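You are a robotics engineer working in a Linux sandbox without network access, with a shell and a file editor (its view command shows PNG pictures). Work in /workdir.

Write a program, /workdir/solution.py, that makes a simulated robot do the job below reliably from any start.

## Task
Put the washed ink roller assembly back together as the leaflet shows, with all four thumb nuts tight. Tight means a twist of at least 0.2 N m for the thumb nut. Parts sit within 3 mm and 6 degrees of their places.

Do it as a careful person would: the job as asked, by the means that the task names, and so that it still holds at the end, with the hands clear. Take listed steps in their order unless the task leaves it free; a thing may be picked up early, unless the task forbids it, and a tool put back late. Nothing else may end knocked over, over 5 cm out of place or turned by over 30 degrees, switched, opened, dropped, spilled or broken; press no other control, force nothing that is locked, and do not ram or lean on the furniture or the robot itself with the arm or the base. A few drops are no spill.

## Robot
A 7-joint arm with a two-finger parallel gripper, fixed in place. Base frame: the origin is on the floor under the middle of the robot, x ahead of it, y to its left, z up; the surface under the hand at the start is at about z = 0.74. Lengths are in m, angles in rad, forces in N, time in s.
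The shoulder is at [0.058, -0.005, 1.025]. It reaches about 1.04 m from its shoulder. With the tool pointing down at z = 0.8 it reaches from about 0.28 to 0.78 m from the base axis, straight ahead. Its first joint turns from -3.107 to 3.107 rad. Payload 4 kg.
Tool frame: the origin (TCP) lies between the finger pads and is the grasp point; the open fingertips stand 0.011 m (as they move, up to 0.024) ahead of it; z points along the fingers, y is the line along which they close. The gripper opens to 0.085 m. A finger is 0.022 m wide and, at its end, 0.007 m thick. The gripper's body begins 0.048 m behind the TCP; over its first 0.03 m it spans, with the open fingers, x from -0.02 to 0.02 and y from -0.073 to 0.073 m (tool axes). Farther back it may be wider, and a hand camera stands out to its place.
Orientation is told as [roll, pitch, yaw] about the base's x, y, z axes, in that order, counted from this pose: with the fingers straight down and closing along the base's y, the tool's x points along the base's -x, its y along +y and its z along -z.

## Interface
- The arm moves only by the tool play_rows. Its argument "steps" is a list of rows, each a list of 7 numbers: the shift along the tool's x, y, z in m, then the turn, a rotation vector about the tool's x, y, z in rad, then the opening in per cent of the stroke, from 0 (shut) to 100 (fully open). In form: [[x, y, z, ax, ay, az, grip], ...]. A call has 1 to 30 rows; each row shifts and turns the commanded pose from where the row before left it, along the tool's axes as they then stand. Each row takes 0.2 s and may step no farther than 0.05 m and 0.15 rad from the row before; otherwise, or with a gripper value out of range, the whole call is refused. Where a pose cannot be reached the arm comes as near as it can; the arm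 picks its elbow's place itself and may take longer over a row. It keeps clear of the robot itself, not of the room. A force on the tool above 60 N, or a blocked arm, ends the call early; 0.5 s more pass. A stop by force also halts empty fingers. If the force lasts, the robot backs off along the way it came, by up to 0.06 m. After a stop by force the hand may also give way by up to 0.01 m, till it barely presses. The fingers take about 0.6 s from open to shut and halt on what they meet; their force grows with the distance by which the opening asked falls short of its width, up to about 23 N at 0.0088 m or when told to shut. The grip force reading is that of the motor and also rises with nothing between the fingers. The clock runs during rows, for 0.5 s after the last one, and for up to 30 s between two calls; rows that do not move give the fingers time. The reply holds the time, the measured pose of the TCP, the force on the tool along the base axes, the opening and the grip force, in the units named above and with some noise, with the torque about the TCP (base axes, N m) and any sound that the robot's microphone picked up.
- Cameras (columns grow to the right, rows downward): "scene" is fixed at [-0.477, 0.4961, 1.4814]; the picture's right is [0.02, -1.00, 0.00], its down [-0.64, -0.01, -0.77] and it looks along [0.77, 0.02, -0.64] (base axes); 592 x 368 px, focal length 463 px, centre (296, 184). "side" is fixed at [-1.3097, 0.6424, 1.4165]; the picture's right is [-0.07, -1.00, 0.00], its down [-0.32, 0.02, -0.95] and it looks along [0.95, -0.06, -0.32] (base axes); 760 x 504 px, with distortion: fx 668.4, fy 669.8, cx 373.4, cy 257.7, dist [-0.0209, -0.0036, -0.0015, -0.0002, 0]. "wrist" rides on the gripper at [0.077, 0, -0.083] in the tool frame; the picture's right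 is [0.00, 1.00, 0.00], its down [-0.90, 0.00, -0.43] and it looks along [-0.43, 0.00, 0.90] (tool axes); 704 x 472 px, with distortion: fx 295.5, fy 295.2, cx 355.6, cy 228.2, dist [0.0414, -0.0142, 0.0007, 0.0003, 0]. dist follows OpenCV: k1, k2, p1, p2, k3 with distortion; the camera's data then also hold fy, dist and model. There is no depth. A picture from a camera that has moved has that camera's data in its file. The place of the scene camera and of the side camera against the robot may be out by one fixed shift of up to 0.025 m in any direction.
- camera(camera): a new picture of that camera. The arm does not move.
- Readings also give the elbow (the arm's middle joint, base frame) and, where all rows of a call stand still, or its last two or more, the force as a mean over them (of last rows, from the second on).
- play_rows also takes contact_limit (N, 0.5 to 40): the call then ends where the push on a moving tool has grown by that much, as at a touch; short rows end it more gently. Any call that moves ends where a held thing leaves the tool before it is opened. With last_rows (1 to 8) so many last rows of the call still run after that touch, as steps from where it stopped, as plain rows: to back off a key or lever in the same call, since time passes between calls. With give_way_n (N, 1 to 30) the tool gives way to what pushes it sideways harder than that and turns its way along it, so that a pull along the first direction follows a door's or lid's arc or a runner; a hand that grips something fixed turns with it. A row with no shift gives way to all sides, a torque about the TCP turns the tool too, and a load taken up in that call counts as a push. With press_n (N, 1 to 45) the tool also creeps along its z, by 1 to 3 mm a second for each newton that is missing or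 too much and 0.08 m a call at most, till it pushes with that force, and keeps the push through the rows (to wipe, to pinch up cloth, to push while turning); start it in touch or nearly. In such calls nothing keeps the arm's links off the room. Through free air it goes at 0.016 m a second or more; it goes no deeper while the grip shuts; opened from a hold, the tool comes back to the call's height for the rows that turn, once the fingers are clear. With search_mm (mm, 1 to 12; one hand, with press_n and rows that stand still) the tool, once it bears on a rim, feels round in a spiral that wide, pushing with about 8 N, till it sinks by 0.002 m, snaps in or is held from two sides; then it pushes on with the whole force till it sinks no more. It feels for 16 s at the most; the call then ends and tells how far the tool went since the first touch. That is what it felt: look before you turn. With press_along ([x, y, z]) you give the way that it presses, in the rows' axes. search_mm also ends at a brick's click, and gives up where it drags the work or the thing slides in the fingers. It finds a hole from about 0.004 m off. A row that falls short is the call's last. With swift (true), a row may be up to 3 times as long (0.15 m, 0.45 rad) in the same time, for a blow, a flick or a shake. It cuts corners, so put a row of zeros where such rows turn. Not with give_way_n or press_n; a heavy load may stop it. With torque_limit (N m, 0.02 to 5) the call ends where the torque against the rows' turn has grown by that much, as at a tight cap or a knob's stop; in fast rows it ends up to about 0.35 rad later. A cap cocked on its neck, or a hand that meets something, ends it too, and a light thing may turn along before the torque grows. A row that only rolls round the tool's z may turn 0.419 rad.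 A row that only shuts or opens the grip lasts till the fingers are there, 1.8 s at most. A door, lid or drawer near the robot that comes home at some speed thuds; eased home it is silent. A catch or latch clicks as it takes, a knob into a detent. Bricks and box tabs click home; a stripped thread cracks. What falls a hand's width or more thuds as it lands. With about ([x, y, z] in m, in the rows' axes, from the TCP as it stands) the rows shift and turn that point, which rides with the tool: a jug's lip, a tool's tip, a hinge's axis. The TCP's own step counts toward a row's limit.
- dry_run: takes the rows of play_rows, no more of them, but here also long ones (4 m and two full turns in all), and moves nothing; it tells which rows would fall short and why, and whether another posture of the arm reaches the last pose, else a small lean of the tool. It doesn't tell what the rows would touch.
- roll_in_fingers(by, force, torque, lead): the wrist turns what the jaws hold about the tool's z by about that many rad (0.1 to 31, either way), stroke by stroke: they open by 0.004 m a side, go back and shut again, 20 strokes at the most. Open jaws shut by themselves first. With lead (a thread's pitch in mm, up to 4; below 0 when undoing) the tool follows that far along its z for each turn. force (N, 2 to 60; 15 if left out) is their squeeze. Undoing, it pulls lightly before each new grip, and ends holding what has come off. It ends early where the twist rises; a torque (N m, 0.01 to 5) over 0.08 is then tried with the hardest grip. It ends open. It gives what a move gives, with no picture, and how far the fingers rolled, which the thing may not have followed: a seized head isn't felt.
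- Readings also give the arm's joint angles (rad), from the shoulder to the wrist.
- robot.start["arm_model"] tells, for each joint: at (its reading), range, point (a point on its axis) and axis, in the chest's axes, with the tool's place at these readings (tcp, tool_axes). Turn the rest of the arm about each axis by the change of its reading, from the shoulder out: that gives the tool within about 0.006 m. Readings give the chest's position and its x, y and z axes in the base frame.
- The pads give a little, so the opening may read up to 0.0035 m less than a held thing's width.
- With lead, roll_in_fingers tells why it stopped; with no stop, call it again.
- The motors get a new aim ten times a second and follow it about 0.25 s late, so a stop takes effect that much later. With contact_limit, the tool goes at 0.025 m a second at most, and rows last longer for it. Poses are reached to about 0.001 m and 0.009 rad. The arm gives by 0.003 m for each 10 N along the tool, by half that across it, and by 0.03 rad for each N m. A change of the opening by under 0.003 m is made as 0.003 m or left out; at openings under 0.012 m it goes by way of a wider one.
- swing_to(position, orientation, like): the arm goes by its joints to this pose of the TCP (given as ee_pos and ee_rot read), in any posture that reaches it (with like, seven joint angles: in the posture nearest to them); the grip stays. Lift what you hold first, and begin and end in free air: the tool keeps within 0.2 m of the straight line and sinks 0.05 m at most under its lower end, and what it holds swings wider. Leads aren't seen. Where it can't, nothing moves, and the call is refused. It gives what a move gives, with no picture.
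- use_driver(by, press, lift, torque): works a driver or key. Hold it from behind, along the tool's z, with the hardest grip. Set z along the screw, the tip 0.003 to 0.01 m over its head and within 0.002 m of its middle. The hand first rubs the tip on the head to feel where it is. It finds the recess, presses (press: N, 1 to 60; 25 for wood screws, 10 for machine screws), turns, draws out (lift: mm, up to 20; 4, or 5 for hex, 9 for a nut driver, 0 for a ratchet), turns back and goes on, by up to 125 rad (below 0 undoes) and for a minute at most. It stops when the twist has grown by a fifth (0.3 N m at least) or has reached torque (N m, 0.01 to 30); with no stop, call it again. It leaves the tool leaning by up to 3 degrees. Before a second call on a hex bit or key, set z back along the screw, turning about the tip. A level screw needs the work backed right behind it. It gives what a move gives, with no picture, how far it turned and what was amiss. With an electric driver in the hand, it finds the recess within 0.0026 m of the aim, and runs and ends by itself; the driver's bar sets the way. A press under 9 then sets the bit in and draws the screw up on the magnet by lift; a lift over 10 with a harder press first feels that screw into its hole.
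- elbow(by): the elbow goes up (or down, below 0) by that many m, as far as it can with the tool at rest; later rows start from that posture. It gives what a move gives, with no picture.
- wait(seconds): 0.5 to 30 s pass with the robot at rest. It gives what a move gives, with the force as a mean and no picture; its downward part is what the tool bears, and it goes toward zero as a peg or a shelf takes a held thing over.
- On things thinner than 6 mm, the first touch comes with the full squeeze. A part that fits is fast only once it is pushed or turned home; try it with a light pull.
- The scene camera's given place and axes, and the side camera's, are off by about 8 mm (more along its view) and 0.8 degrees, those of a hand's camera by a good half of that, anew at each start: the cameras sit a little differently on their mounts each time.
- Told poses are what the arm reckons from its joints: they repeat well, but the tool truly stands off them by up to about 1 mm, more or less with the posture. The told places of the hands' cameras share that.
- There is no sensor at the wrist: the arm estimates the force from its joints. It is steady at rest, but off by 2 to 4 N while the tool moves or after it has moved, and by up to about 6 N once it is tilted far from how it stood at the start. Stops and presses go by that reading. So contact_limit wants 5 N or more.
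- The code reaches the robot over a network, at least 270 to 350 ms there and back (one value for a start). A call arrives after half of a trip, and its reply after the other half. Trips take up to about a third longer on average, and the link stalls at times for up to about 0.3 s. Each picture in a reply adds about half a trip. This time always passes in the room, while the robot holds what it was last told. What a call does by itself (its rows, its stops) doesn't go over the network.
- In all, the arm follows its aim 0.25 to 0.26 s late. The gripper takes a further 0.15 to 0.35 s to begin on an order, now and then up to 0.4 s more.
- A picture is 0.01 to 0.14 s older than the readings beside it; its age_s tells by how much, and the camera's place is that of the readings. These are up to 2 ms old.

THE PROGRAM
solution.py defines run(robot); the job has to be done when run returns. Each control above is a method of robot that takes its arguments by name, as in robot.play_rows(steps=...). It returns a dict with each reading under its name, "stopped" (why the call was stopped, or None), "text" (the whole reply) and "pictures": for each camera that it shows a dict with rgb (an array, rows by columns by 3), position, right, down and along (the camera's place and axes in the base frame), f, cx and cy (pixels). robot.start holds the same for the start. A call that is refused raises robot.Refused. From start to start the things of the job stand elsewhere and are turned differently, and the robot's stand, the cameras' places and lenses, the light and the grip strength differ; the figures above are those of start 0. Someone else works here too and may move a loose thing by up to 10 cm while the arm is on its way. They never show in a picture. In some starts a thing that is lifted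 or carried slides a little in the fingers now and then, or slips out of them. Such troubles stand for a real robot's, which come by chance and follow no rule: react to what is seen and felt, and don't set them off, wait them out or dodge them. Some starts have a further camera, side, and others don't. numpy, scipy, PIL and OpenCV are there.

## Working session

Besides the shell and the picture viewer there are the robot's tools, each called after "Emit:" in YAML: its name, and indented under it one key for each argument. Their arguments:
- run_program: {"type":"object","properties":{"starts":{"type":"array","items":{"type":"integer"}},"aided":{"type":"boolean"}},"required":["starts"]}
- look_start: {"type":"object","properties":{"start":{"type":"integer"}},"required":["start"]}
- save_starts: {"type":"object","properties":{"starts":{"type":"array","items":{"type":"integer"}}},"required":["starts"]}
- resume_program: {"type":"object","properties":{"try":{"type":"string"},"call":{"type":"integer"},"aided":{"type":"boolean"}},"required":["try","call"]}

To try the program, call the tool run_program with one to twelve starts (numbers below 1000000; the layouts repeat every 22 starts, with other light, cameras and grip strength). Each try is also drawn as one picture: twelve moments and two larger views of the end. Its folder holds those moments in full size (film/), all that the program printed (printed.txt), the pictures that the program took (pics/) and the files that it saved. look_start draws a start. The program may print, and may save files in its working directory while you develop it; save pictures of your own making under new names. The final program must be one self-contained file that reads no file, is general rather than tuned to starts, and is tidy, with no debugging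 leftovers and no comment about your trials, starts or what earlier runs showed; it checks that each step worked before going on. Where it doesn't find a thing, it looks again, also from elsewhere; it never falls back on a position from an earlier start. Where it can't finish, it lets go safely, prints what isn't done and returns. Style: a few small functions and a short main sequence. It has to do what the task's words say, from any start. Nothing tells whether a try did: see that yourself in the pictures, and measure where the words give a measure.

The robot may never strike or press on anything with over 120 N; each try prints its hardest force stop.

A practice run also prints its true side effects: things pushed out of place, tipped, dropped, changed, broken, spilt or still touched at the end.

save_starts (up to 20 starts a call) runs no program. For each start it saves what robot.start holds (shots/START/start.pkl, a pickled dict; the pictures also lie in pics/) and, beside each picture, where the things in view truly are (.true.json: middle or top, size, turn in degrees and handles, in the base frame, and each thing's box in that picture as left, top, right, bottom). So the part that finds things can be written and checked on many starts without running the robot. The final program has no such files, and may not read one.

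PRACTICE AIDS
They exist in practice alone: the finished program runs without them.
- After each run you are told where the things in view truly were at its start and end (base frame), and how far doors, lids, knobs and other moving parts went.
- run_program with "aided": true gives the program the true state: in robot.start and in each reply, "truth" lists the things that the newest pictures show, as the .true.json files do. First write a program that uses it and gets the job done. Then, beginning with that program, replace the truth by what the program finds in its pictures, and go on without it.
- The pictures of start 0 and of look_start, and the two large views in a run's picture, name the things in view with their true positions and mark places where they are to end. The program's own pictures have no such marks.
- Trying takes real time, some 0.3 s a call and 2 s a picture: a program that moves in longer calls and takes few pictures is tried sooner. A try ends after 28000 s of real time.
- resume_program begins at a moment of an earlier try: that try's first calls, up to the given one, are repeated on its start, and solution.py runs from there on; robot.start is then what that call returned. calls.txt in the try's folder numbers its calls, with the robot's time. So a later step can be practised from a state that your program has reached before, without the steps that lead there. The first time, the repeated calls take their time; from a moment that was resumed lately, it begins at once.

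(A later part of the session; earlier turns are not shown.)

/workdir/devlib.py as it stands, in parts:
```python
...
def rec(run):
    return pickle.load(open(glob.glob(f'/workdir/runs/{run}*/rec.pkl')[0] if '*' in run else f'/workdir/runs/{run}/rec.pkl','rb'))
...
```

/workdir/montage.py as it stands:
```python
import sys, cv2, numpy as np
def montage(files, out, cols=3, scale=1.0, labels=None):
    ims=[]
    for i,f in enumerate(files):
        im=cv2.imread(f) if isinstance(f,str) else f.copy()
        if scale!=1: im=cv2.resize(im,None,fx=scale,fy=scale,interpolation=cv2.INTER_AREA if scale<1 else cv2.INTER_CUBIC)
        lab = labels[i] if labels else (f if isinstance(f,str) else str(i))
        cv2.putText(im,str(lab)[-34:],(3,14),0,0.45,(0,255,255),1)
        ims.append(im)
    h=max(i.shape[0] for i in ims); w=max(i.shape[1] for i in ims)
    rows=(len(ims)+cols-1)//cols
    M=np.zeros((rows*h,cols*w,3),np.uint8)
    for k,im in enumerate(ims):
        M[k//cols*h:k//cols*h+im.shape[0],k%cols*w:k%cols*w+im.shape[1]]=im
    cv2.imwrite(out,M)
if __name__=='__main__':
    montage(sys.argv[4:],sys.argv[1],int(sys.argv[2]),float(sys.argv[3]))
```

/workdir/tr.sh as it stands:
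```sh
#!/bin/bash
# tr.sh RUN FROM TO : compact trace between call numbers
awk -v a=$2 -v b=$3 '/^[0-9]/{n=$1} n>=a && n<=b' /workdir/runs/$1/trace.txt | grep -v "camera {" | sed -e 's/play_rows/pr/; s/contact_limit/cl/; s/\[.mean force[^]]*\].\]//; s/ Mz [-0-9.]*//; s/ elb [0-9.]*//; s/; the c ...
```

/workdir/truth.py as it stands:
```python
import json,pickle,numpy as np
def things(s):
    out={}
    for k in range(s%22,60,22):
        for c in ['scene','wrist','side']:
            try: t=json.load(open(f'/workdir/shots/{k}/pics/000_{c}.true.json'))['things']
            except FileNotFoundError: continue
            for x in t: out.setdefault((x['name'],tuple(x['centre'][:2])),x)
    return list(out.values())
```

Emit:
run_program:
  starts: [100,101,102,103,104,105,106,107,108,109,110,111]

```text
start 100: the program ran to its end; ended at 2458 s after 923 calls; force stops 0; side effects: ik nut2 on the floor; picture: runs/020_start100/film.png
truly, at the start (base frame, m): roller frame middle [0.397, 0.475, 0.789], turned -43.0 degrees; drip pan middle [0.245, 0.428, 0.748], turned -59.0 degrees; bronze bearing middle [0.351, 0.314, 0.758], turned 72.0 degrees; bronze bearing middle [0.016, 0.748, 0.758], turned 7.0 degrees; nylon bearing middle [0.334, 0.71, 0.758], turned 102.0 degrees; nylon bearing middle [0.015, 0.684, 0.758], turned -166.0 degrees; bronze bearing middle [0.172, 0.477, 0.758], turned -65.0 degrees; bronze bearing middle [0.075, 0.655, 0.758], turned -164.0 degrees; rubber roller middle [0.546, 0.301, 0.769], turned -47.0 degrees; copper roller middle [0.601, 0.352, 0.769], turned -47.0 degrees; rubber roller middle [0.491, 0.25, 0.769], turned -47.0 degrees; keeper bar middle [0.199, 0.608, 0.745], turned 45.0 degrees; keeper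 bar middle [0.268, 0.649, 0.745], turned 81.0 degrees; thumb nut middle [0.155, 0.542, 0.747], turned -141.0 degrees; thumb nut middle [0.053, 0.566, 0.747], turned 69.0 degrees; thumb nut middle [0.452, 0.157, 0.747], turned 67.0 degrees
truly, at the end (base frame, m): roller frame middle [0.397, 0.475, 0.789], turned -43.0 degrees; drip pan middle [0.397, 0.475, 0.762], turned -44.0 degrees; bronze bearing middle [0.47, 0.448, 0.799], turned 138.0 degrees; bronze bearing middle [0.324, 0.503, 0.799], turned -43.0 degrees; nylon bearing middle [0.45, 0.426, 0.799], turned 137.0 degrees; nylon bearing middle [0.344, 0.524, 0.799], turned 138.0 degrees; bronze bearing middle [0.43, 0.405, 0.799], turned -43.0 degrees; bronze bearing middle [0.363, 0.545, 0.799], turned 138.0 degrees; rubber roller middle [0.416, 0.498, 0.792], turned 138.0 degrees; copper roller middle [0.396, 0.476, 0.81], turned 138.0 degrees; rubber roller middle [0.376, 0.454, 0.792], turned 137.0 degrees; keeper bar middle [0.344, 0.525, 0.822], turned -43.0 degrees; keeper bar middle [0.45, 0.427, 0.822], turned 137.0 degrees; thumb nut middle [0.488, 0.468, 0.834], turned 147.0 degrees; thumb nut middle [0.382, 0.565, 0.834], turned -5.0 degrees; thumb nut middle [0.812, 0.52, 0.007], turned -128.0 degrees
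the drip pan could not be gripped; trying again
the keeper bar slipped out of the fingers; trying again
the thumb nut slipped out of the fingers; trying again
the thumb nut slipped out of the fingers; trying again
the thumb nut cannot be reached; trying again
the thumb nut cannot be reached; trying again
the thumb nut is not where it was; trying again
no thumb nut was found; trying again
no thumb nut was found; trying again
no thumb nut was found; trying again
no thumb nut was found; trying again
no thumb nut was found; trying again
Stopped, as the thumb nut could not be fitted. Not fitted: thumb nut.
things 18 clock 2458 cpu 341 rss 541

start 101: the program ran to its end; ended at 1676 s after 631 calls; force stops 0; side effects: none; picture: runs/020_start101/film.png
truly, at the start (base frame, m): roller frame middle [0.354, 0.472, 0.789], turned -50.0 degrees; drip pan middle [0.303, 0.288, 0.748], turned 12.0 degrees; bronze bearing middle [0.474, 0.518, 0.758], turned 166.0 degrees; bronze bearing middle [0.237, 0.598, 0.758], turned -92.0 degrees; nylon bearing middle [0.35, 0.839, 0.758], turned -47.0 degrees; nylon bearing middle [0.167, 0.511, 0.758], turned -93.0 degrees; bronze bearing middle [0.103, 0.686, 0.758], turned -19.0 degrees; bronze bearing middle [0.277, 0.379, 0.758], turned 128.0 degrees; rubber roller middle [0.524, 0.26, 0.769], turned -59.0 degrees; copper roller middle [0.588, 0.299, 0.769], turned -59.0 degrees; rubber roller middle [0.46, 0.222, 0.769], turned -59.0 degrees; keeper bar middle [0.127, 0.627, 0.745], turned 138.0 degrees; keeper bar middle [0.082, 0.517, 0.745], turned 51.0 degrees; thumb nut middle [-0.02, 0.733, 0.747], turned -160.0 degrees; thumb nut middle [0.087, 0.808, 0.747], turned 108.0 degrees; thumb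 nut middle [0.406, 0.143, 0.747], turned -109.0 degrees
truly, at the end (base frame, m): roller frame middle [0.354, 0.472, 0.789], turned -50.0 degrees; drip pan middle [0.353, 0.471, 0.762], turned 130.0 degrees; bronze bearing middle [0.378, 0.398, 0.799], turned -50.0 degrees; bronze bearing middle [0.329, 0.545, 0.799], turned -50.0 degrees; nylon bearing middle [0.307, 0.527, 0.799], turned -50.0 degrees; nylon bearing middle [0.4, 0.417, 0.799], turned -50.0 degrees; bronze bearing middle [0.284, 0.508, 0.799], turned -50.0 degrees; bronze bearing middle [0.422, 0.435, 0.799], turned 130.0 degrees; rubber roller middle [0.376, 0.49, 0.792], turned 130.0 degrees; copper roller middle [0.354, 0.472, 0.81], turned 130.0 degrees; rubber roller middle [0.331, 0.453, 0.792], turned 130.0 degrees; keeper bar middle [0.401, 0.417, 0.822], turned 130.0 degrees; keeper bar middle [0.307, 0.528, 0.822], turned -50.0 degrees; thumb nut middle [0.264, 0.49, 0.834], turned 146.0 degrees; thumb nut middle [0.357, 0.381, 0.834], turned 27.0 degrees; thumb nut middle [0.443, 0.453, 0.834], turned -127.0 degrees
things 19 clock 1676 cpu 133 rss 442

start 102: the program ran to its end; ended at 1639 s after 622 calls; force stops 0; side effects: none; picture: runs/020_start102/film.png
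truly, at the start (base frame, m): roller frame middle [0.589, 0.232, 0.789], turned -46.0 degrees; drip pan middle [0.504, 0.082, 0.748], turned 71.0 degrees; bronze bearing middle [0.437, 0.322, 0.758], turned 40.0 degrees; bronze bearing middle [0.42, 0.169, 0.758], turned 157.0 degrees; nylon bearing middle [0.394, 0.304, 0.758], turned 48.0 degrees; nylon bearing middle [0.295, 0.303, 0.758], turned 157.0 degrees; bronze bearing middle [0.501, 0.377, 0.758], turned 114.0 degrees; bronze bearing middle [0.443, 0.426, 0.758], turned 144.0 degrees; rubber roller middle [0.716, 0.031, 0.769], turned -41.0 degrees; copper roller middle [0.766, 0.088, 0.769], turned -41.0 degrees; rubber roller middle [0.667, -0.025, 0.769], turned -41.0 degrees; keeper bar middle [0.223, 0.611, 0.745], turned 5.0 degrees; keeper bar middle [0.512, 0.591, 0.745], turned 142.0 degrees; thumb nut middle [0.306, 0.426, 0.747], turned -150.0 degrees; thumb nut middle [0.358, 0.475, 0.747], turned 169.0 degrees; thumb nut middle [0.83, -0.104, 0.747], turned 160.0 degrees
truly, at the end (base frame, m): roller frame middle [0.589, 0.232, 0.789], turned -46.0 degrees; drip pan middle [0.588, 0.232, 0.762], turned -47.0 degrees; bronze bearing middle [0.56, 0.304, 0.799], turned -46.0 degrees; bronze bearing middle [0.618, 0.16, 0.799], turned 134.0 degrees; nylon bearing middle [0.539, 0.284, 0.799], turned 134.0 degrees; nylon bearing middle [0.639, 0.18, 0.799], turned 134.0 degrees; bronze bearing middle [0.518, 0.263, 0.799], turned 134.0 degrees; bronze bearing middle [0.66, 0.2, 0.799], turned 134.0 degrees; rubber roller middle [0.568, 0.212, 0.792], turned -46.0 degrees; copper roller middle [0.589, 0.232, 0.81], turned -46.0 degrees; rubber roller middle [0.61, 0.252, 0.792], turned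 -46.0 degrees; keeper bar middle [0.639, 0.18, 0.822], turned -46.0 degrees; keeper bar middle [0.538, 0.283, 0.822], turned 134.0 degrees; thumb nut middle [0.599, 0.141, 0.834], turned 140.0 degrees; thumb nut middle [0.579, 0.322, 0.834], turned 123.0 degrees; thumb nut middle [0.679, 0.219, 0.834], turned 137.0 degrees
the bronze bearing slipped out of the fingers; trying again
things 19 clock 1639 cpu 77 rss 419

start 103: the program ran to its end; ended at 1921 s after 740 calls; force stops 0; side effects: none; picture: runs/020_start103/film.png
truly, at the start (base frame, m): roller frame middle [0.545, 0.404, 0.789], turned -48.0 degrees; drip pan middle [0.429, 0.266, 0.748], turned 2.0 degrees; bronze bearing middle [0.197, 0.606, 0.758], turned -59.0 degrees; bronze bearing middle [0.418, 0.505, 0.758], turned -27.0 degrees; nylon bearing middle [0.347, 0.316, 0.758], turned -135.0 degrees; nylon bearing middle [0.292, 0.63, 0.758], turned 47.0 degrees; bronze bearing middle [0.149, 0.586, 0.758], turned -152.0 degrees; bronze bearing middle [0.263, 0.509, 0.758], turned 105.0 degrees; rubber roller middle [0.63, 0.188, 0.769], turned -48.0 degrees; copper roller middle [0.686, 0.238, 0.769], turned -48.0 degrees; rubber roller middle [0.575, 0.138, 0.769], turned -48.0 degrees; keeper bar middle [0.321, 0.727, 0.745], turned -47.0 degrees; keeper bar middle [0.398, 0.678, 0.745], turned -8.0 degrees; thumb nut middle [0.128, 0.653, 0.747], turned 5.0 degrees; thumb nut middle [0.22, 0.546, 0.747], turned -76.0 degrees; thumb nut middle [0.768, 0.026, 0.747], turned -30.0 degrees
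truly, at the end (base frame, m): roller frame middle [0.545, 0.404, 0.789], turned -48.0 degrees; drip pan middle [0.546, 0.405, 0.762], turned -48.0 degrees; bronze bearing middle [0.572, 0.331, 0.799], turned -48.0 degrees; bronze bearing middle [0.476, 0.439, 0.799], turned -48.0 degrees; nylon bearing middle [0.497, 0.458, 0.799], turned 132.0 degrees; nylon bearing middle [0.594, 0.351, 0.799], turned -48.0 degrees; bronze bearing middle [0.615, 0.37, 0.799], turned 132.0 degrees; bronze bearing middle [0.519, 0.478, 0.799], turned 132.0 degrees; rubber roller middle [0.524, 0.385, 0.792], turned -48.0 degrees; copper roller middle [0.546, 0.404, 0.81], turned -48.0 degrees; rubber roller middle [0.567, 0.424, 0.792], turned -48.0 degrees; keeper bar middle [0.594, 0.352, 0.822], turned -48.0 degrees; keeper bar middle [0.498, 0.458, 0.822], turned -48.0 degrees; thumb nut middle [0.635, 0.388, 0.834], turned 103.0 degrees; thumb nut middle [0.539, 0.495, 0.834], turned -154.0 degrees; thumb nut middle [0.552, 0.313, 0.834], turned -31.0 degrees
the thumb nut slipped out of the fingers; trying again
the thumb nut slipped out of the fingers; trying again
the thumb nut slipped out of the fingers; trying again
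things 19 clock 1920 cpu 126 rss 525

start 104: the program ran to its end; ended at 1818 s after 682 calls; force stops 0; side effects: none; picture: runs/020_start104/film.png
truly, at the start (base frame, m): roller frame middle [0.419, 0.42, 0.789], turned -45.0 degrees; drip pan middle [0.311, 0.274, 0.748], turned 104.0 degrees; bronze bearing middle [0.151, 0.452, 0.758], turned -22.0 degrees; bronze bearing middle [0.27, 0.527, 0.758], turned -158.0 degrees; nylon bearing middle [0.032, 0.761, 0.758], turned 33.0 degrees; nylon bearing middle [0.038, 0.626, 0.758], turned 90.0 degrees; bronze bearing middle [0.058, 0.556, 0.758], turned -96.0 degrees; bronze bearing middle [0.193, 0.64, 0.758], turned 166.0 degrees; rubber roller middle [0.52, 0.186, 0.769], turned -57.0 degrees; copper roller middle [0.583, 0.227, 0.769], turned -57.0 degrees; rubber roller middle [0.457, 0.146, 0.769], turned -57.0 degrees; keeper bar middle [0.235, 0.561, 0.745], turned -47.0 degrees; keeper bar middle [0.179, 0.396, 0.745], turned 123.0 degrees; thumb nut middle [0.251, 0.76, 0.747], turned 77.0 degrees; thumb nut middle [0.314, 0.718, 0.747], turned -105.0 degrees; thumb nut middle [0.44, 0.043, 0.747], turned 90.0 degrees
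truly, at the end (base frame, m): roller frame middle [0.419, 0.42, 0.789], turned -45.0 degrees; drip pan middle [0.419, 0.42, 0.762], turned 133.0 degrees; bronze bearing middle [0.39, 0.492, 0.799], turned -45.0 degrees; bronze bearing middle [0.348, 0.452, 0.799], turned -45.0 degrees; nylon bearing middle [0.47, 0.369, 0.799], turned -46.0 degrees; nylon bearing middle [0.369, 0.472, 0.799], turned -45.0 degrees; bronze bearing middle [0.49, 0.389, 0.799], turned 134.0 degrees; bronze bearing middle [0.449, 0.349, 0.799], turned 135.0 degrees; rubber roller middle [0.399, 0.4, 0.792], turned 135.0 degrees; copper roller middle [0.419, 0.421, 0.81], turned 135.0 degrees; rubber roller middle [0.439, 0.442, 0.792], turned 134.0 degrees; keeper bar middle [0.369, 0.472, 0.822], turned -45.0 degrees; keeper bar middle [0.47, 0.37, 0.822], turned 134.0 degrees; thumb nut middle [0.43, 0.33, 0.834], turned 12.0 degrees; thumb nut middle [0.329, 0.432, 0.834], turned 78.0 degrees; thumb nut middle [0.408, 0.511, 0.834], turned 83.0 degrees
the bronze bearing slipped out of the fingers; trying again
the keeper bar slipped out of the fingers; trying again
things 19 clock 1818 cpu 97 rss 428

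start 105: the program ran to its end; ended at 1488 s after 602 calls; force stops 0; side effects: none; picture: runs/020_start105/film.png
truly, at the start (base frame, m): roller frame middle [0.414, 0.389, 0.789], turned -31.0 degrees; drip pan middle [0.364, 0.203, 0.748], turned 125.0 degrees; bronze bearing middle [0.307, 0.306, 0.758], turned 27.0 degrees; bronze bearing middle [0.212, 0.512, 0.758], turned 116.0 degrees; nylon bearing middle [0.188, 0.6, 0.758], turned -40.0 degrees; nylon bearing middle [0.28, 0.596, 0.758], turned -40.0 degrees; bronze bearing middle [0.267, 0.455, 0.758], turned -109.0 degrees; bronze bearing middle [0.104, 0.448, 0.758], turned -134.0 degrees; rubber roller middle [0.594, 0.17, 0.769], turned -57.0 degrees; copper roller middle [0.657, 0.21, 0.769], turned -57.0 degrees; rubber roller middle [0.531, 0.13, 0.769], turned -57.0 degrees; keeper bar middle [0.317, 0.552, 0.745], turned 153.0 degrees; keeper bar middle [0.285, 0.726, 0.745], turned -146.0 degrees; thumb nut middle [0.109, 0.527, 0.747], turned -99.0 degrees; thumb nut middle [0.122, 0.784, 0.747], turned -138.0 degrees; thumb nut middle [0.661, -0.028, 0.747], turned -147.0 degrees
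truly, at the end (base frame, m): roller frame middle [0.414, 0.389, 0.789], turned -31.0 degrees; drip pan middle [0.414, 0.388, 0.762], turned 149.0 degrees; bronze bearing middle [0.337, 0.401, 0.799], turned -31.0 degrees; bronze bearing middle [0.461, 0.328, 0.799], turned 149.0 degrees; nylon bearing middle [0.476, 0.353, 0.799], turned -30.0 degrees; nylon bearing middle [0.352, 0.426, 0.799], turned -31.0 degrees; bronze bearing middle [0.367, 0.451, 0.799], turned -31.0 degrees; bronze bearing middle [0.491, 0.378, 0.799], turned 149.0 degrees; rubber roller middle [0.4, 0.365, 0.792], turned -31.0 degrees; copper roller middle [0.413, 0.39, 0.81], turned -31.0 degrees; rubber roller middle [0.429, 0.415, 0.792], turned -31.0 degrees; keeper bar middle [0.352, 0.426, 0.822], turned 149.0 degrees; keeper bar middle [0.476, 0.354, 0.822], turned 149.0 degrees; thumb nut middle [0.324, 0.378, 0.834], turned -152.0 degrees; thumb nut middle [0.505, 0.401, 0.834], turned 135.0 degrees; thumb nut middle [0.447, 0.304, 0.834], turned -141.0 degrees
things 19 clock 1488 cpu 64 rss 424

start 106: the program ran to its end; ended at 1562 s after 619 calls; force stops 0; side effects: none; picture: runs/020_start106/film.png
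truly, at the start (base frame, m): roller frame middle [0.468, 0.355, 0.789], turned -45.0 degrees; drip pan middle [0.405, 0.19, 0.748], turned -82.0 degrees; bronze bearing middle [0.209, 0.399, 0.758], turned 1.0 degrees; bronze bearing middle [0.305, 0.458, 0.758], turned 127.0 degrees; nylon bearing middle [0.275, 0.622, 0.758], turned -135.0 degrees; nylon bearing middle [0.547, 0.44, 0.758], turned 148.0 degrees; bronze bearing middle [0.257, 0.512, 0.758], turned 86.0 degrees; bronze bearing middle [0.412, 0.512, 0.758], turned 69.0 degrees; rubber roller middle [0.62, 0.154, 0.769], turned -52.0 degrees; copper roller middle [0.679, 0.2, 0.769], turned -52.0 degrees; rubber roller middle [0.561, 0.108, 0.769], turned -52.0 degrees; keeper bar middle [0.401, 0.726, 0.745], turned 103.0 degrees; keeper bar middle [0.07, 0.643, 0.745], turned 144.0 degrees; thumb nut middle [0.185, 0.528, 0.747], turned 92.0 degrees; thumb nut middle [0.098, 0.584, 0.747], turned -127.0 degrees; thumb nut middle [0.52, 0.038, 0.747], turned -7.0 degrees
truly, at the end (base frame, m): roller frame middle [0.468, 0.355, 0.789], turned -45.0 degrees; drip pan middle [0.467, 0.356, 0.762], turned -45.0 degrees; bronze bearing middle [0.539, 0.325, 0.799], turned -45.0 degrees; bronze bearing middle [0.438, 0.426, 0.799], turned 135.0 degrees; nylon bearing middle [0.519, 0.304, 0.799], turned 135.0 degrees; nylon bearing middle [0.417, 0.406, 0.799], turned 135.0 degrees; bronze bearing middle [0.498, 0.283, 0.799], turned 135.0 degrees; bronze bearing middle [0.396, 0.385, 0.799], turned 135.0 degrees; rubber roller middle [0.446, 0.334, 0.792], turned -45.0 degrees; copper roller middle [0.468, 0.354, 0.81], turned -45.0 degrees; rubber roller middle [0.487, 0.376, 0.792], turned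 -45.0 degrees; keeper bar middle [0.417, 0.407, 0.822], turned 135.0 degrees; keeper bar middle [0.519, 0.304, 0.822], turned 135.0 degrees; thumb nut middle [0.479, 0.265, 0.834], turned 31.0 degrees; thumb nut middle [0.558, 0.344, 0.834], turned 144.0 degrees; thumb nut middle [0.457, 0.446, 0.834], turned -6.0 degrees
the drip pan is not where it was; trying again
things 19 clock 1562 cpu 75 rss 441

start 107: the program ran to its end; ended at 2312 s after 888 calls; force stops 0; side effects: none; picture: runs/020_start107/film.png
truly, at the start (base frame, m): roller frame middle [0.391, 0.459, 0.789], turned 64.0 degrees; drip pan middle [0.147, 0.445, 0.748], turned 116.0 degrees; bronze bearing middle [0.187, 0.6, 0.758], turned -119.0 degrees; bronze bearing middle [0.128, 0.746, 0.758], turned 108.0 degrees; nylon bearing middle [0.193, 0.533, 0.758], turned 10.0 degrees; nylon bearing middle [0.019, 0.644, 0.758], turned -92.0 degrees; bronze bearing middle [0.123, 0.659, 0.758], turned -65.0 degrees; bronze bearing middle [0.234, 0.617, 0.758], turned 106.0 degrees; rubber roller middle [0.499, 0.265, 0.769], turned -40.0 degrees; copper roller middle [0.548, 0.322, 0.769], turned -40.0 degrees; rubber roller middle [0.451, 0.207, 0.769], turned -40.0 degrees; keeper bar middle [-0.067, 0.735, 0.745], turned -3.0 degrees; keeper bar middle [0.269, 0.695, 0.745], turned 18.0 degrees; thumb nut middle [0.32, 0.786, 0.747], turned -135.0 degrees; thumb nut middle [0.314, 0.591, 0.747], turned 169.0 degrees; thumb nut middle [0.755, 0.16, 0.747], turned 155.0 degrees
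truly, at the end (base frame, m): roller frame middle [0.391, 0.459, 0.789], turned 64.0 degrees; drip pan middle [0.39, 0.458, 0.762], turned 64.0 degrees; bronze bearing middle [0.333, 0.407, 0.799], turned 63.0 degrees; bronze bearing middle [0.397, 0.537, 0.799], turned 64.0 degrees; nylon bearing middle [0.359, 0.395, 0.799], turned -116.0 degrees; nylon bearing middle [0.423, 0.524, 0.799], turned 64.0 degrees; bronze bearing middle [0.449, 0.511, 0.799], turned -116.0 degrees; bronze bearing middle [0.385, 0.382, 0.799], turned 64.0 degrees; rubber roller middle [0.417, 0.447, 0.792], turned 64.0 degrees; copper roller middle [0.391, 0.459, 0.81], turned 64.0 degrees; rubber roller middle [0.366, 0.472, 0.792], turned 63.0 degrees; keeper bar middle [0.424, 0.524, 0.822], turned -117.0 degrees; keeper bar middle [0.359, 0.395, 0.822], turned -117.0 degrees; thumb nut middle [0.373, 0.548, 0.834], turned 155.0 degrees; thumb nut middle [0.409, 0.37, 0.834], turned 91.0 degrees; thumb nut middle [0.473, 0.499, 0.834], turned 166.0 degrees
the bronze bearing slipped out of the fingers; trying again
the bronze bearing slipped out of the fingers; trying again
the bronze bearing slipped out of the fingers; trying again
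the bronze bearing slipped out of the fingers; trying again
the bronze bearing slipped out of the fingers; trying again
the thumb nut slipped out of the fingers; trying again
things 19 clock 2312 cpu 173 rss 428

start 108: the program ran to its end; ended at 1625 s after 629 calls; force stops 0; side effects: none; picture: runs/020_start108/film.png
truly, at the start (base frame, m): roller frame middle [0.434, 0.571, 0.789], turned 133.0 degrees; drip pan middle [0.366, 0.387, 0.748], turned 66.0 degrees; bronze bearing middle [0.291, 0.53, 0.758], turned -45.0 degrees; bronze bearing middle [0.068, 0.721, 0.758], turned -155.0 degrees; nylon bearing middle [0.596, 0.518, 0.758], turned 48.0 degrees; nylon bearing middle [0.284, 0.446, 0.758], turned -25.0 degrees; bronze bearing middle [0.221, 0.533, 0.758], turned -45.0 degrees; bronze bearing middle [0.305, 0.636, 0.758], turned 36.0 degrees; rubber roller middle [0.566, 0.348, 0.769], turned -45.0 degrees; copper roller middle [0.619, 0.401, 0.769], turned -45.0 degrees; rubber roller middle [0.513, 0.295, 0.769], turned -45.0 degrees; keeper bar middle [0.307, 0.776, 0.745], turned 172.0 degrees; keeper bar middle [0.116, 0.674, 0.745], turned -66.0 degrees; thumb nut middle [0.176, 0.621, 0.747], turned -90.0 degrees; thumb nut middle [0.266, 0.666, 0.747], turned -166.0 degrees; thumb nut middle [0.455, 0.241, 0.747], turned 79.0 degrees
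truly, at the end (base frame, m): roller frame middle [0.434, 0.57, 0.789], turned 133.0 degrees; drip pan middle [0.434, 0.57, 0.762], turned 131.0 degrees; bronze bearing middle [0.461, 0.498, 0.799], turned -48.0 degrees; bronze bearing middle [0.364, 0.604, 0.799], turned 132.0 degrees; nylon bearing middle [0.482, 0.517, 0.799], turned 133.0 degrees; nylon bearing middle [0.385, 0.624, 0.799], turned -48.0 degrees; bronze bearing middle [0.406, 0.643, 0.799], turned -47.0 degrees; bronze bearing middle [0.504, 0.537, 0.799], turned -47.0 degrees; rubber roller middle [0.455, 0.59, 0.792], turned 133.0 degrees; copper roller middle [0.434, 0.57, 0.81], turned 132.0 degrees; rubber roller middle [0.413, 0.551, 0.792], turned 132.0 degrees; keeper bar middle [0.482, 0.517, 0.822], turned 133.0 degrees; keeper bar middle [0.386, 0.624, 0.822], turned -47.0 degrees; thumb nut middle [0.441, 0.48, 0.834], turned -154.0 degrees; thumb nut middle [0.524, 0.556, 0.834], turned 126.0 degrees; thumb nut middle [0.426, 0.661, 0.834], turned 103.0 degrees
the nut is not on its stud; trying again
the nut is not on its stud; trying again
the nut is not on its stud; trying again
the nut is not on its stud; trying again
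things 19 clock 1625 cpu 68 rss 438

start 109: the program ran to its end; ended at 1873 s after 708 calls; force stops 0; side effects: none; picture: runs/020_start109/film.png
truly, at the start (base frame, m): roller frame middle [0.463, 0.394, 0.789], turned -38.0 degrees; drip pan middle [0.295, 0.338, 0.748], turned -52.0 degrees; bronze bearing middle [0.375, 0.246, 0.758], turned 11.0 degrees; bronze bearing middle [0.098, 0.634, 0.758], turned 5.0 degrees; nylon bearing middle [0.3, 0.555, 0.758], turned 116.0 degrees; nylon bearing middle [0.395, 0.578, 0.758], turned 158.0 degrees; bronze bearing middle [0.571, 0.474, 0.758], turned -50.0 degrees; bronze bearing middle [0.468, 0.599, 0.758], turned -118.0 degrees; rubber roller middle [0.639, 0.2, 0.769], turned -53.0 degrees; copper roller middle [0.699, 0.245, 0.769], turned -53.0 degrees; rubber roller middle [0.579, 0.155, 0.769], turned -53.0 degrees; keeper bar middle [0.366, 0.698, 0.745], turned 115.0 degrees; keeper bar middle [0.197, 0.487, 0.745], turned -124.0 degrees; thumb nut middle [0.257, 0.779, 0.747], turned -32.0 degrees; thumb nut middle [0.135, 0.584, 0.747], turned -155.0 degrees; thumb nut middle [0.723, 0.082, 0.747], turned 54.0 degrees
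truly, at the end (base frame, m): roller frame middle [0.463, 0.394, 0.789], turned -38.0 degrees; drip pan middle [0.463, 0.395, 0.762], turned 141.0 degrees; bronze bearing middle [0.424, 0.462, 0.799], turned -38.0 degrees; bronze bearing middle [0.538, 0.373, 0.799], turned -38.0 degrees; nylon bearing middle [0.519, 0.349, 0.799], turned 142.0 degrees; nylon bearing middle [0.406, 0.438, 0.799], turned 142.0 degrees; bronze bearing middle [0.389, 0.416, 0.799], turned -38.0 degrees; bronze bearing middle [0.502, 0.327, 0.799], turned -38.0 degrees; rubber roller middle [0.445, 0.372, 0.792], turned -38.0 degrees; copper roller middle [0.463, 0.394, 0.81], turned -38.0 degrees; rubber roller middle [0.481, 0.417, 0.792], turned -38.0 degrees; keeper bar middle [0.521, 0.35, 0.822], turned 142.0 degrees; keeper bar middle [0.407, 0.438, 0.822], turned 142.0 degrees; thumb nut middle [0.554, 0.394, 0.834], turned -82.0 degrees; thumb nut middle [0.372, 0.394, 0.834], turned 156.0 degrees; thumb nut middle [0.441, 0.483, 0.834], turned 64.0 degrees
the bronze bearing slipped out of the fingers; trying again
the bronze bearing slipped out of the fingers; trying again
things 19 clock 1873 cpu 110 rss 419

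start 110: the program ran to its end; ended at 1598 s after 627 calls; force stops 0; side effects: none; picture: runs/020_start110/film.png
truly, at the start (base frame, m): roller frame middle [0.38, 0.454, 0.789], turned -33.0 degrees; drip pan middle [0.258, 0.356, 0.748], turned -57.0 degrees; bronze bearing middle [0.351, 0.262, 0.758], turned 16.0 degrees; bronze bearing middle [0.073, 0.602, 0.758], turned 10.0 degrees; nylon bearing middle [0.262, 0.623, 0.758], turned 57.0 degrees; nylon bearing middle [0.309, 0.596, 0.758], turned -155.0 degrees; bronze bearing middle [0.056, 0.76, 0.758], turned -19.0 degrees; bronze bearing middle [0.11, 0.491, 0.758], turned 49.0 degrees; rubber roller middle [0.547, 0.302, 0.769], turned -48.0 degrees; copper roller middle [0.603, 0.353, 0.769], turned -48.0 degrees; rubber roller middle [0.491, 0.252, 0.769], turned -48.0 degrees; keeper bar middle [0.218, 0.829, 0.745], turned -175.0 degrees; keeper bar middle [0.184, 0.601, 0.745], turned 66.0 degrees; thumb nut middle [0.058, 0.544, 0.747], turned -116.0 degrees; thumb nut middle [-0.011, 0.629, 0.747], turned -30.0 degrees; thumb nut middle [0.708, 0.252, 0.747], turned 72.0 degrees
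truly, at the end (base frame, m): roller frame middle [0.38, 0.453, 0.789], turned -33.0 degrees; drip pan middle [0.379, 0.454, 0.762], turned 147.0 degrees; bronze bearing middle [0.304, 0.468, 0.799], turned -33.0 degrees; bronze bearing middle [0.424, 0.39, 0.799], turned -33.0 degrees; nylon bearing middle [0.44, 0.414, 0.799], turned -33.0 degrees; nylon bearing middle [0.319, 0.493, 0.799], turned 147.0 degrees; bronze bearing middle [0.456, 0.439, 0.799], turned -33.0 degrees; bronze bearing middle [0.335, 0.517, 0.799], turned -32.0 degrees; rubber roller middle [0.364, 0.43, 0.792], turned -33.0 degrees; copper roller middle [0.38, 0.453, 0.81], turned -33.0 degrees; rubber roller middle [0.397, 0.477, 0.792], turned -33.0 degrees; keeper bar middle [0.44, 0.414, 0.822], turned 147.0 degrees; keeper bar middle [0.319, 0.494, 0.822], turned -33.0 degrees; thumb nut middle [0.289, 0.446, 0.834], turned -176.0 degrees; thumb nut middle [0.409, 0.367, 0.834], turned -113.0 degrees; thumb nut middle [0.35, 0.54, 0.834], turned 80.0 degrees
things 19 clock 1598 cpu 68 rss 417

start 111: the program ran to its end; ended at 1558 s after 603 calls; force stops 0; side effects: none; picture: runs/020_start111/film.png
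truly, at the start (base frame, m): roller frame middle [0.325, 0.434, 0.789], turned -43.0 degrees; drip pan middle [0.296, 0.236, 0.748], turned -149.0 degrees; bronze bearing middle [0.174, 0.313, 0.758], turned -54.0 degrees; bronze bearing middle [0.243, 0.549, 0.758], turned -5.0 degrees; nylon bearing middle [0.18, 0.418, 0.758], turned -95.0 degrees; nylon bearing middle [0.126, 0.572, 0.758], turned 174.0 degrees; bronze bearing middle [0.143, 0.388, 0.758], turned -90.0 degrees; bronze bearing middle [0.186, 0.575, 0.758], turned 40.0 degrees; rubber roller middle [0.48, 0.193, 0.769], turned -55.0 degrees; copper roller middle [0.541, 0.236, 0.769], turned -55.0 degrees; rubber roller middle [0.419, 0.15, 0.769], turned -55.0 degrees; keeper bar middle [0.055, 0.713, 0.745], turned -155.0 degrees; keeper bar middle [0.033, 0.574, 0.745], turned -136.0 degrees; thumb nut middle [-0.083, 0.661, 0.747], turned 82.0 degrees; thumb nut middle [-0.054, 0.553, 0.747], turned -37.0 degrees; thumb nut middle [0.535, 0.034, 0.747], turned 128.0 degrees
truly, at the end (base frame, m): roller frame middle [0.325, 0.434, 0.789], turned -43.0 degrees; drip pan middle [0.325, 0.434, 0.762], turned -42.0 degrees; bronze bearing middle [0.358, 0.364, 0.799], turned -43.0 degrees; bronze bearing middle [0.253, 0.462, 0.799], turned -43.0 degrees; nylon bearing middle [0.273, 0.483, 0.799], turned -43.0 degrees; nylon bearing middle [0.378, 0.385, 0.799], turned 137.0 degrees; bronze bearing middle [0.293, 0.504, 0.799], turned -43.0 degrees; bronze bearing middle [0.398, 0.406, 0.799], turned -43.0 degrees; rubber roller middle [0.306, 0.413, 0.792], turned 137.0 degrees; copper roller middle [0.326, 0.434, 0.81], turned 137.0 degrees; rubber roller middle [0.345, 0.455, 0.792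], turned 137.0 degrees; keeper bar middle [0.378, 0.385, 0.822], turned 137.0 degrees; keeper bar middle [0.274, 0.484, 0.822], turned 137.0 degrees; thumb nut middle [0.339, 0.344, 0.834], turned -4.0 degrees; thumb nut middle [0.234, 0.442, 0.834], turned -108.0 degrees; thumb nut middle [0.311, 0.524, 0.834], turned -179.0 degrees
things 19 clock 1558 cpu 64 rss 427
```

```bash
cd /workdir; for r in 100; do awk '/^[0-9]/{n=$1} /Trouble in (pick|insert|set_down|tighten)|   # closer|   # finds|== pick thumb|== set_down/{print n": "$0}' runs/020_start$r/trace.txt | sed 's/   # //' | cut -c1-200 | head -60; done
```

```text
32: !! Trouble in pick the drip pan could not be gripped
41: finds drip pan 8 [(0.66, [0.254, 0.372, 0.748], 180), (0.65, [0.254, 0.372, 0.748], 0)] cpu 3
50: closer drip pan (0.2541 0.3720 0.7389 y120.3) tilt 0  cpu 7
196: !! Trouble in pick the keeper bar slipped out of the fingers
205: finds keeper bar 4 [(0.82, [0.197, 0.608, 0.745], 0), (0.37, [0.038, 0.527, 0.75], 50)] cpu 3
214: closer keeper bar (0.1971 0.6075 0.7397 y134.9) tilt 0  cpu 6
227: == pick thumb nut(0.1540 0.5424 0.7402 y-40.2) lean 0
333: == pick thumb nut(0.4518 0.1571 0.7402 y-39.5) lean 0
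339: !! Trouble in insert the thumb nut slipped out of the fingers
347: finds thumb nut 6 [(0.42, [0.57, 0.227, 0.753], 90), (0.41, [0.579, 0.235, 0.753], 90)] cpu 2
347: finds thumb nut 1 [(0.29, [0.522, 0.179, 0.746], 9), (0.21, [0.565, 0.221, 0.743], 6)] cpu 2
347: finds thumb nut 6 [(0.43, [0.532, 0.181, 0.757], 93), (0.41, [0.56, 0.207, 0.759], 91)] cpu 3
347: finds thumb nut 22 [(0.49, [0.561, 0.217, 0.755], 74), (0.43, [0.532, 0.181, 0.757], 93)] cpu 5
356: closer: gone (0.5276 0.1856 0.7574 y117.0) 
365: closer thumb nut (0.5617 0.1998 0.7524 y-47.9) tilt 68  cpu 2
365: == pick thumb nut(0.7344 0.4213 0.7402 y-39.7) lean 20
370: !! Trouble in pick the thumb nut slipped out of the fingers
379: finds thumb nut 6 [(0.76, [0.734, 0.42, 0.747], 0), (0.46, [0.629, 0.277, 0.753], 90)] cpu 2
388: closer thumb nut (0.7339 0.4200 0.7403 y34.7) tilt 0  cpu 2
388: == pick thumb nut(0.7339 0.4200 0.7403 y34.7) lean 20
494: == pick thumb nut(0.0517 0.5670 0.7402 y-40.2) lean 0
608: finds thumb nut 6 [(0.38, [0.422, 0.287, 0.747], 0), (0.36, [0.421, 0.287, 0.747], 180)] cpu 1
608: finds thumb nut 1 [(0.34, [0.664, 0.312, 0.745], 4), (0.32, [0.522, 0.18, 0.744], 7)] cpu 1
608: finds thumb nut 6 [(0.47, [0.574, 0.217, 0.757], 77), (0.47, [0.561, 0.204, 0.757], 77)] cpu 2
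608: finds thumb nut 22 [(0.47, [0.574, 0.217, 0.757], 77), (0.47, [0.561, 0.204, 0.757], 77)] cpu 3
617: closer: gone (0.5788 0.2115 0.7553 y-48.9) 
626: closer thumb nut (0.6170 0.2514 0.7529 y-44.7) tilt 67  cpu 2
636: finds thumb nut 6 [(0.32, [0.66, 0.305, 0.753], 90), (0.31, [0.665, 0.31, 0.753], 90)] cpu 1
636: finds thumb nut 1 [(0.3, [0.665, 0.313, 0.746], 6), (0.28, [0.523, 0.18, 0.745], 13)] cpu 1
636: finds thumb nut 6 [(0.45, [0.616, 0.257, 0.752], 78), (0.41, [0.564, 0.207, 0.756], 77)] cpu 2
636: finds thumb nut 22 [(0.45, [0.616, 0.257, 0.752], 78), (0.41, [0.564, 0.207, 0.756], 77)] cpu 4
645: closer thumb nut (0.6185 0.2519 0.7540 y-44.1) tilt 66  cpu 2
645: == pick thumb nut(0.6185 0.2519 0.7540 y-44.1) lean 21
648: !! Trouble in pick the thumb nut is not where it was
657: finds thumb nut 6 [(0.33, [0.666, 0.312, 0.747], 0), (0.33, [0.66, 0.305, 0.753], 90)] cpu 1
657: finds thumb nut 1 [(0.37, [0.664, 0.313, 0.744], 14), (0.35, [0.523, 0.18, 0.744], 8)] cpu 1
657: finds thumb nut 6 [(0.47, [0.635, 0.275, 0.751], 77), (0.44, [0.616, 0.254, 0.758], 78)] cpu 2
657: finds thumb nut 22 [(0.47, [0.635, 0.275, 0.751], 77), (0.43, [0.618, 0.256, 0.758], 78)] cpu 3
666: closer: gone (0.6401 0.2704 0.7494 y-41.7) 
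675: closer: gone (0.5843 0.2158 0.7556 y-45.3) 
687: finds thumb nut 7 [(0.43, [0.425, 0.283, 0.753], 90), (0.42, [0.446, 0.303, 0.753], 90)] cpu 8
699: finds thumb nut 7 [(0.36, [0.424, 0.287, 0.747], 0), (0.36, [0.424, 0.287, 0.747], 0)] cpu 9
711: finds thumb nut 7 [(0.65, [0.612, 0.261, 0.753], 90), (0.64, [0.553, 0.206, 0.753], 90)] cpu 10
719: finds thumb nut 6 [(0.28, [0.48, 0.35, 0.753], 90), (0.27, [0.463, 0.334, 0.753], 90)] cpu 1
719: finds thumb nut 1 [(0.0, [0.382, 0.566, 0.834], 1), (0.0, [0.488, 0.468, 0.834], 1)] cpu 1
719: finds thumb nut 6 [(0.35, [0.383, 0.565, 0.834], 23), (0.33, [0.487, 0.47, 0.831], 21)] cpu 2
719: finds thumb nut 22 [(0.48, [0.382, 0.565, 0.833], 10), (0.37, [0.487, 0.469, 0.833], 16)] cpu 4
731: finds thumb nut 7 [(0.4, [0.446, 0.303, 0.753], 90), (0.36, [0.422, 0.287, 0.747], 0)] cpu 10
743: finds thumb nut 7 [(0.35, [0.44, 0.298, 0.753], 90), (0.32, [0.423, 0.287, 0.747], 0)] cpu 9
755: finds thumb nut 7 [(0.66, [0.572, 0.224, 0.753], 90), (0.66, [0.612, 0.261, 0.753], 90)] cpu 11
763: finds thumb nut 6 [(0.27, [0.462, 0.332, 0.753], 90), (0.27, [0.468, 0.339, 0.753], 90)] cpu 2
763: finds thumb nut 1 [(0.55, [0.382, 0.566, 0.834], 4), (0.0, [0.488, 0.468, 0.834], 3)] cpu 1
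763: finds thumb nut 6 [(0.55, [0.382, 0.566, 0.834], 4), (0.36, [0.487, 0.469, 0.834], 24)] cpu 2
763: finds thumb nut 22 [(0.55, [0.382, 0.566, 0.834], 4), (0.52, [0.488, 0.468, 0.833], 11)] cpu 4
775: finds thumb nut 7 [(0.41, [0.466, 0.321, 0.753], 90), (0.4, [0.449, 0.305, 0.753], 90)] cpu 9
787: finds thumb nut 7 [(0.36, [0.424, 0.287, 0.747], 0), (0.36, [0.424, 0.287, 0.747], 0)] cpu 9
799: finds thumb nut 7 [(0.65, [0.574, 0.226, 0.753], 90), (0.65, [0.576, 0.228, 0.753], 90)] cpu 9
807: closer: gone (0.5647 0.2023 0.7532 y138.4) 
816: finds thumb nut 6 [(0.26, [0.475, 0.345, 0.753], 90), (0.26, [0.469, 0.34, 0.753], 90)] cpu 1
816: finds thumb nut 1 [(0.27, [0.488, 0.468, 0.836], 3), (0.23, [0.381, 0.565, 0.838], 4)] cpu 1
```

```bash
cd /workdir; awk '/^[0-9]/{n=$1} /Trouble in (pick|insert|set_down|tighten)|   # closer|== pick|== set_down/{print n": "$0}' runs/020_start107/trace.txt | sed 's/   # //' | cut -c1-150 | head -42; echo; n=$(awk '/^[0-9]/{n=$1} /not on its stud/{print n; exit}' runs/020_start108/trace.txt); ./tr.sh 020_start108 $((n-8)) $((n+12)) 190; grep -n "not on its stud" -B3 runs/020_start108/trace.txt | grep -o "^[0-9]*-[0-9]* play_rows 1 .* op [0-9.]*" | sed 's/\[.*op/op/'
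```

```text
27: == pick drip pan(0.1478 0.4454 0.7397 y116.7) lean 0
41: == pick bronze bearing(0.2347 0.6178 0.7397 y105.9) lean 0
47: !! Trouble in insert the bronze bearing slipped out of the fingers
64: closer bronze bearing (0.2344 0.6169 0.7400 y105.9) tilt 0  cpu 6
64: == pick bronze bearing(0.2344 0.6169 0.7400 y105.9) lean 0
76: == pick bronze bearing(0.1880 0.6001 0.7397 y61.2) lean 0
82: !! Trouble in insert the bronze bearing slipped out of the fingers
99: closer bronze bearing (0.2047 0.5872 0.7398 y45.9) tilt 0  cpu 7
99: == pick bronze bearing(0.2047 0.5872 0.7398 y45.9) lean 0
106: !! Trouble in insert the bronze bearing slipped out of the fingers
123: closer bronze bearing (0.2201 0.5715 0.7401 y31.5) tilt 0  cpu 7
123: == pick bronze bearing(0.2201 0.5715 0.7401 y31.5) lean 0
135: == pick bronze bearing(0.1233 0.6596 0.7397 y115.1) lean 0
148: == pick bronze bearing(0.1291 0.7466 0.7397 y108.4) lean 20
154: !! Trouble in insert the bronze bearing slipped out of the fingers
172: closer bronze bearing (0.3397 0.6141 0.7530 y68.1) tilt 90  cpu 7
172: == pick bronze bearing(0.3397 0.6141 0.7530 y68.1) lean 0
177: == set_down 
200: closer bronze bearing (0.1424 0.6530 0.7531 y89.8) tilt 90  cpu 7
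200: == pick bronze bearing(0.1424 0.6530 0.7531 y89.8) lean 32
205: == set_down 
229: closer bronze bearing (0.1146 0.6583 0.7397 y59.3) tilt 0  cpu 7
229: == pick bronze bearing(0.1146 0.6583 0.7397 y59.3) lean 0
236: !! Trouble in insert the bronze bearing slipped out of the fingers
253: closer bronze bearing (0.1146 0.6594 0.7398 y59.3) tilt 0  cpu 7
253: == pick bronze bearing(0.1146 0.6594 0.7398 y59.3) lean 0
266: == pick nylon bearing(0.1931 0.5331 0.7397 y9.8) lean 0
278: == pick nylon bearing(0.0194 0.6449 0.7397 y88.3) lean 0
292: == pick rubber roller(0.4995 0.2650 0.7687 y-40.1) lean 0
304: == pick rubber roller(0.4513 0.2076 0.7687 y-40.1) lean 0
316: == pick copper roller(0.5479 0.3223 0.7687 y-40.0) lean 0
328: == pick keeper bar(0.2699 0.6956 0.7397 y107.6) lean 10
340: == pick keeper bar(-0.0658 0.7355 0.7397 y87.2) lean 10
352: == pick thumb nut(0.3142 0.5915 0.7397 y-39.0) lean 0
458: == pick thumb nut(0.6946 0.2564 0.7397 y-40.9) lean 0
464: !! Trouble in insert the thumb nut slipped out of the fingers
481: closer thumb nut (0.6521 0.3920 0.7543 y139.0) tilt 180  cpu 3
481: == pick thumb nut(0.6521 0.3920 0.7543 y139.0) lean 56
487: == set_down 
511: closer thumb nut (0.2461 0.5952 0.7520 y98.5) tilt 90  cpu 3
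511: == pick thumb nut(0.2461 0.5952 0.7520 y98.5) lean 56
516: == set_down 

243 pr 19  t662 [0.518  0.557  0.8622] F [4.7, 7.7, 1.4] op 23.7 q3,7 0.20 -1.20  
244 pr 1  t664 [0.518  0.557  0.8621] F [0.9, -2.2, 1.6] op 35.9 q3,7 0.20 -1.21  
245 pr 19  t669 [0.5213 0.5491 0.8624] F [1.9, -2.2, 0.1] op 35.9 q3,7 -0.36 1.11  
246 pr 1  t670 [0.5259 0.5495 0.8622] F [9.3, 3.1, 0.8] op 23.9 q3,7 -0.35 1.10  
247 pr 19  t675 [0.5173 0.557  0.8618] F [5.3, 9.1, 1.7] op 23.7 q3,7 0.21 -1.20  
248 pr 1  t677 [0.5173 0.5571 0.8617] F [1.0, -1.5, 1.2] op 35.9 q3,7 0.21 -1.20  
249 pr 19  t682 [0.5206 0.5487 0.8622] F [2.6, -2.1, 1.7] op 35.9 q3,7 -0.36 1.11  
250 pr 1  t683 [0.5226 0.5479 0.866 ] F [2.4, -2.7, 5.6] op 0.0 q3,7 -0.36 1.10  
251 pr 1  t685 [0.5224 0.5478 0.8659] F [1.0, -1.5, 1.7] op 35.9 q3,7 -0.36 1.10  
   # !! Trouble in tighten the nut is not on its stud
252 pr 4  t687 [0.5203 0.5492 0.9122] F [-0.2, -1.0, 0.3] op 35.9 q3,7 -0.36 1.10  
   # frame (0.4336 0.5706 0.7393 y132.6) d(-0.1 -0.6 -0.0)mm (-0.0 0.0 0.1)deg match 0.66 
   # sits True [0.64 0.34 0.25 0.15]
   # checked thumb nut 
   # == tighten thumb nut(0.5236 0.5555 0.8268 y42.6)
254 pr 1  t689 [0.5242 0.5535 0.8857] F [1.9, -1.7, 0.5] op 35.9 q3,7 -0.36 1.12  
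255 pr 5 {'cl': 7} t692 [0.5246 0.5539 0.8564] F [1.2, -1.7, 1.5] op 35.9 q3,7 -0.35 1.12  
   # feel short 0.0 d(-0.0 0.3 -0.0)mm (0.3 0.1 -0.1)deg
256 pr 1  t693 [0.5245 0.5538 0.8571] F [-0.1, -2.6, 2.5] op 25.5 q3,7 -0.35 1.11  
257 pr 19  t698 [0.5222 0.5559 0.8565] F [0.9, -1.9, 1.0] op 25.2 q3,7 0.20 -1.21  
258 pr 1  t700 [0.5219 0.556  0.8564] F [0.8, -1.7, 0.7] op 36.4 q3,7 0.20 -1.21  
259 pr 19  t704 [0.5242 0.5535 0.8559] F [1.4, -1.5, 2.0] op 36.4 q3,7 -0.35 1.11  
260 pr 1  t706 [0.5246 0.5538 0.8561] F [2.2, -0.8, 2.2] op 24.7 q3,7 -0.35 1.11  
261 pr 19  t710 [0.5217 0.5561 0.8566] F [2.0, -0.6, 1.2] op 25.2 q3,7 0.20 -1.20  
262 pr 1  t712 [0.5218 0.5562 0.8567] F [2.3, -0.4, 1.1] op 36.4 q3,7 0.20 -1.20  
263 pr 19  t716 [0.5242 0.5531 0.8558] F [1.6, -1.4, 1.8] op 36.4 q3,7 -0.35 1.11  
426-250 play_rows 1  t683 op 0.0
427-251 play_rows 1  t685 op 35.9
646-428 play_rows 1  t1117 op 0.0
647-429 play_rows 1  t1119 op 35.9
678-454 play_rows 1  t1192 op 0.0
679-455 play_rows 1  t1194 op 35.9
714-484 play_rows 1  t1280 op 0.0
715-485 play_rows 1  t1282 op 35.9
```

```bash
cd /workdir; cat > t32.py <<'E'
from devlib import *
# drift of the stroke's start over each tighten
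for f in sorted(glob.glob('runs/020*/rec.pkl')):
    run=f.split('/')[1]; R=rec(run); out=[]
    for e in R['events']:
        if e[0]=='step' and e[2]=='tighten':
            P=[]
            for name,kw,r in R['calls'][e[1]:]:
                if name=='camera': break
                if len(kw.get('steps',[]))>6 and kw['steps'][0][6]>0 and 'contact_limit' not in kw or 'contact_limit' in kw: P.append(r['ee_pos'])
            P=np.array(P); d=(P-P[0])*1000
            out.append('%d:%s'%(len(P),d[-1].round().astype(int)))
    print(run,' '.join(out))
R=rec('020_start108'); e=[e for e in R['events'] if e[0]=='step' and e[2]=='tighten'][0]
for n,(name,kw,r) in list(enumerate(R['calls'],1))[e[1]:e[1]+18]: print(n,len(kw['steps']),np.round(r['ee_pos'],4),np.round(r['ee_rot'],3),r['wrist_force'],r['opening'],[l for l in r['text'].split('\n') if 'reach' in l or 'short' in l])
E
python t32.py
```

```text
020_start100 19:[  0  -1 -31] 19:[  0   1 -28] 19:[ -1  -1 -30]
020_start101 19:[ -1   1 -30] 19:[  0   0 -29] 19:[ -2   1 -29] 19:[  0   1 -29]
020_start102 19:[ -1   0 -29] 19:[ -1   1 -30] 19:[  1  -1 -29] 19:[ -1   0 -29]
020_start103 19:[  1   1 -30] 19:[  2   0 -31] 19:[  0   0 -29] 19:[  2  -2 -28]
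020_start104 19:[ -1   0 -29] 19:[  1  -1 -29] 19:[  1  -1 -29] 19:[  0   0 -31]
020_start105 19:[  1   1 -28] 19:[  1   1 -29] 19:[ -1   2 -29] 19:[  1   2 -29]
020_start106 19:[ -1  -1 -31] 19:[  0   1 -30] 19:[  0   0 -28] 19:[ -1   2 -29]
020_start107 19:[  2   1 -28] 19:[  2   0 -31] 19:[ -1   0 -29] 19:[  0   0 -29]
020_start108 17:[ -4  -5 -30] 3:[ 0 -1 -1] 19:[  1   1 -29] 7:[ -1  -7 -29] 6:[-1 -7  1] 7:[-2 -8  1] 2:[-1 -2 -1] 19:[ -1   0 -28]
020_start109 19:[ -1  -1 -32] 19:[  0  -1 -29] 19:[  0  -1 -31] 19:[  1   0 -30]
020_start110 19:[ -1   0 -29] 19:[  1  -1 -29] 19:[  1  -1 -28] 19:[ -1   2 -29]
020_start111 19:[  0  -1 -31] 19:[  0   0 -30] 19:[  0   0 -29] 19:[  0   0 -28]
188 13 [0.5244 0.5537 0.8917] [ 0.005  0.176 -1.152] [1.5, -0.5, 0.5] 0.0372 []
189 5 [0.5238 0.553  0.8615] [-0.004  0.174 -1.157] [2.0, -1.6, 0.7] 0.0372 []
190 1 [0.5246 0.5534 0.8615] [ 0.     0.174 -1.158] [4.4, -0.1, 0.3] 0.0255 []
191 19 [0.5214 0.5562 0.8612] [-2.000e-03  1.750e-01  2.841e+00] [3.5, 2.5, 1.7] 0.0255 []
192 1 [0.5215 0.5551 0.8614] [0.003 0.168 2.845] [1.8, -1.2, 1.6] 0.0356 []
193 19 [0.5232 0.5523 0.8617] [-0.005  0.175 -1.155] [0.3, -2.3, 0.6] 0.0356 []
194 1 [0.5249 0.5529 0.8621] [-0.002  0.174 -1.157] [3.4, -0.5, 1.1] 0.0255 []
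195 19 [0.5211 0.5562 0.8617] [-0.004  0.175  2.845] [4.1, 3.8, 0.0] 0.0255 []
196 1 [0.521  0.5562 0.8617] [-0.003  0.174  2.841] [1.1, -1.5, 0.2] 0.0359 []
197 19 [0.5224 0.5522 0.8607] [-0.007  0.175 -1.159] [0.7, -1.9, -0.6] 0.0356 []
198 1 [0.5248 0.5531 0.8619] [ 0.002  0.176 -1.161] [3.5, 0.6, -0.3] 0.0255 []
199 19 [0.521  0.5562 0.8614] [-2.000e-03  1.710e-01  2.843e+00] [4.4, 3.7, 1.1] 0.0255 []
200 1 [0.521  0.5562 0.8615] [-0.003  0.171  2.84 ] [2.5, -0.7, 1.0] 0.0356 []
201 19 [0.5231 0.552  0.8616] [-1.000e-03  1.750e-01 -1.159e+00] [2.2, -2.3, 0.1] 0.0356 []
202 1 [0.5249 0.5527 0.8619] [ 0.004  0.176 -1.161] [5.0, 0.3, 0.5] 0.0252 []
203 19 [0.5194 0.5568 0.8611] [-0.004  0.167  2.841] [0.4, 5.6, 2.0] 0.0239 []
204 1 [0.5194 0.5568 0.8612] [-0.003  0.168  2.84 ] [-0.2, -0.1, 1.5] 0.0359 []
205 19 [0.5224 0.5511 0.8607] [-0.005  0.173 -1.16 ] [1.2, -1.0, -0.4] 0.0359 []
```

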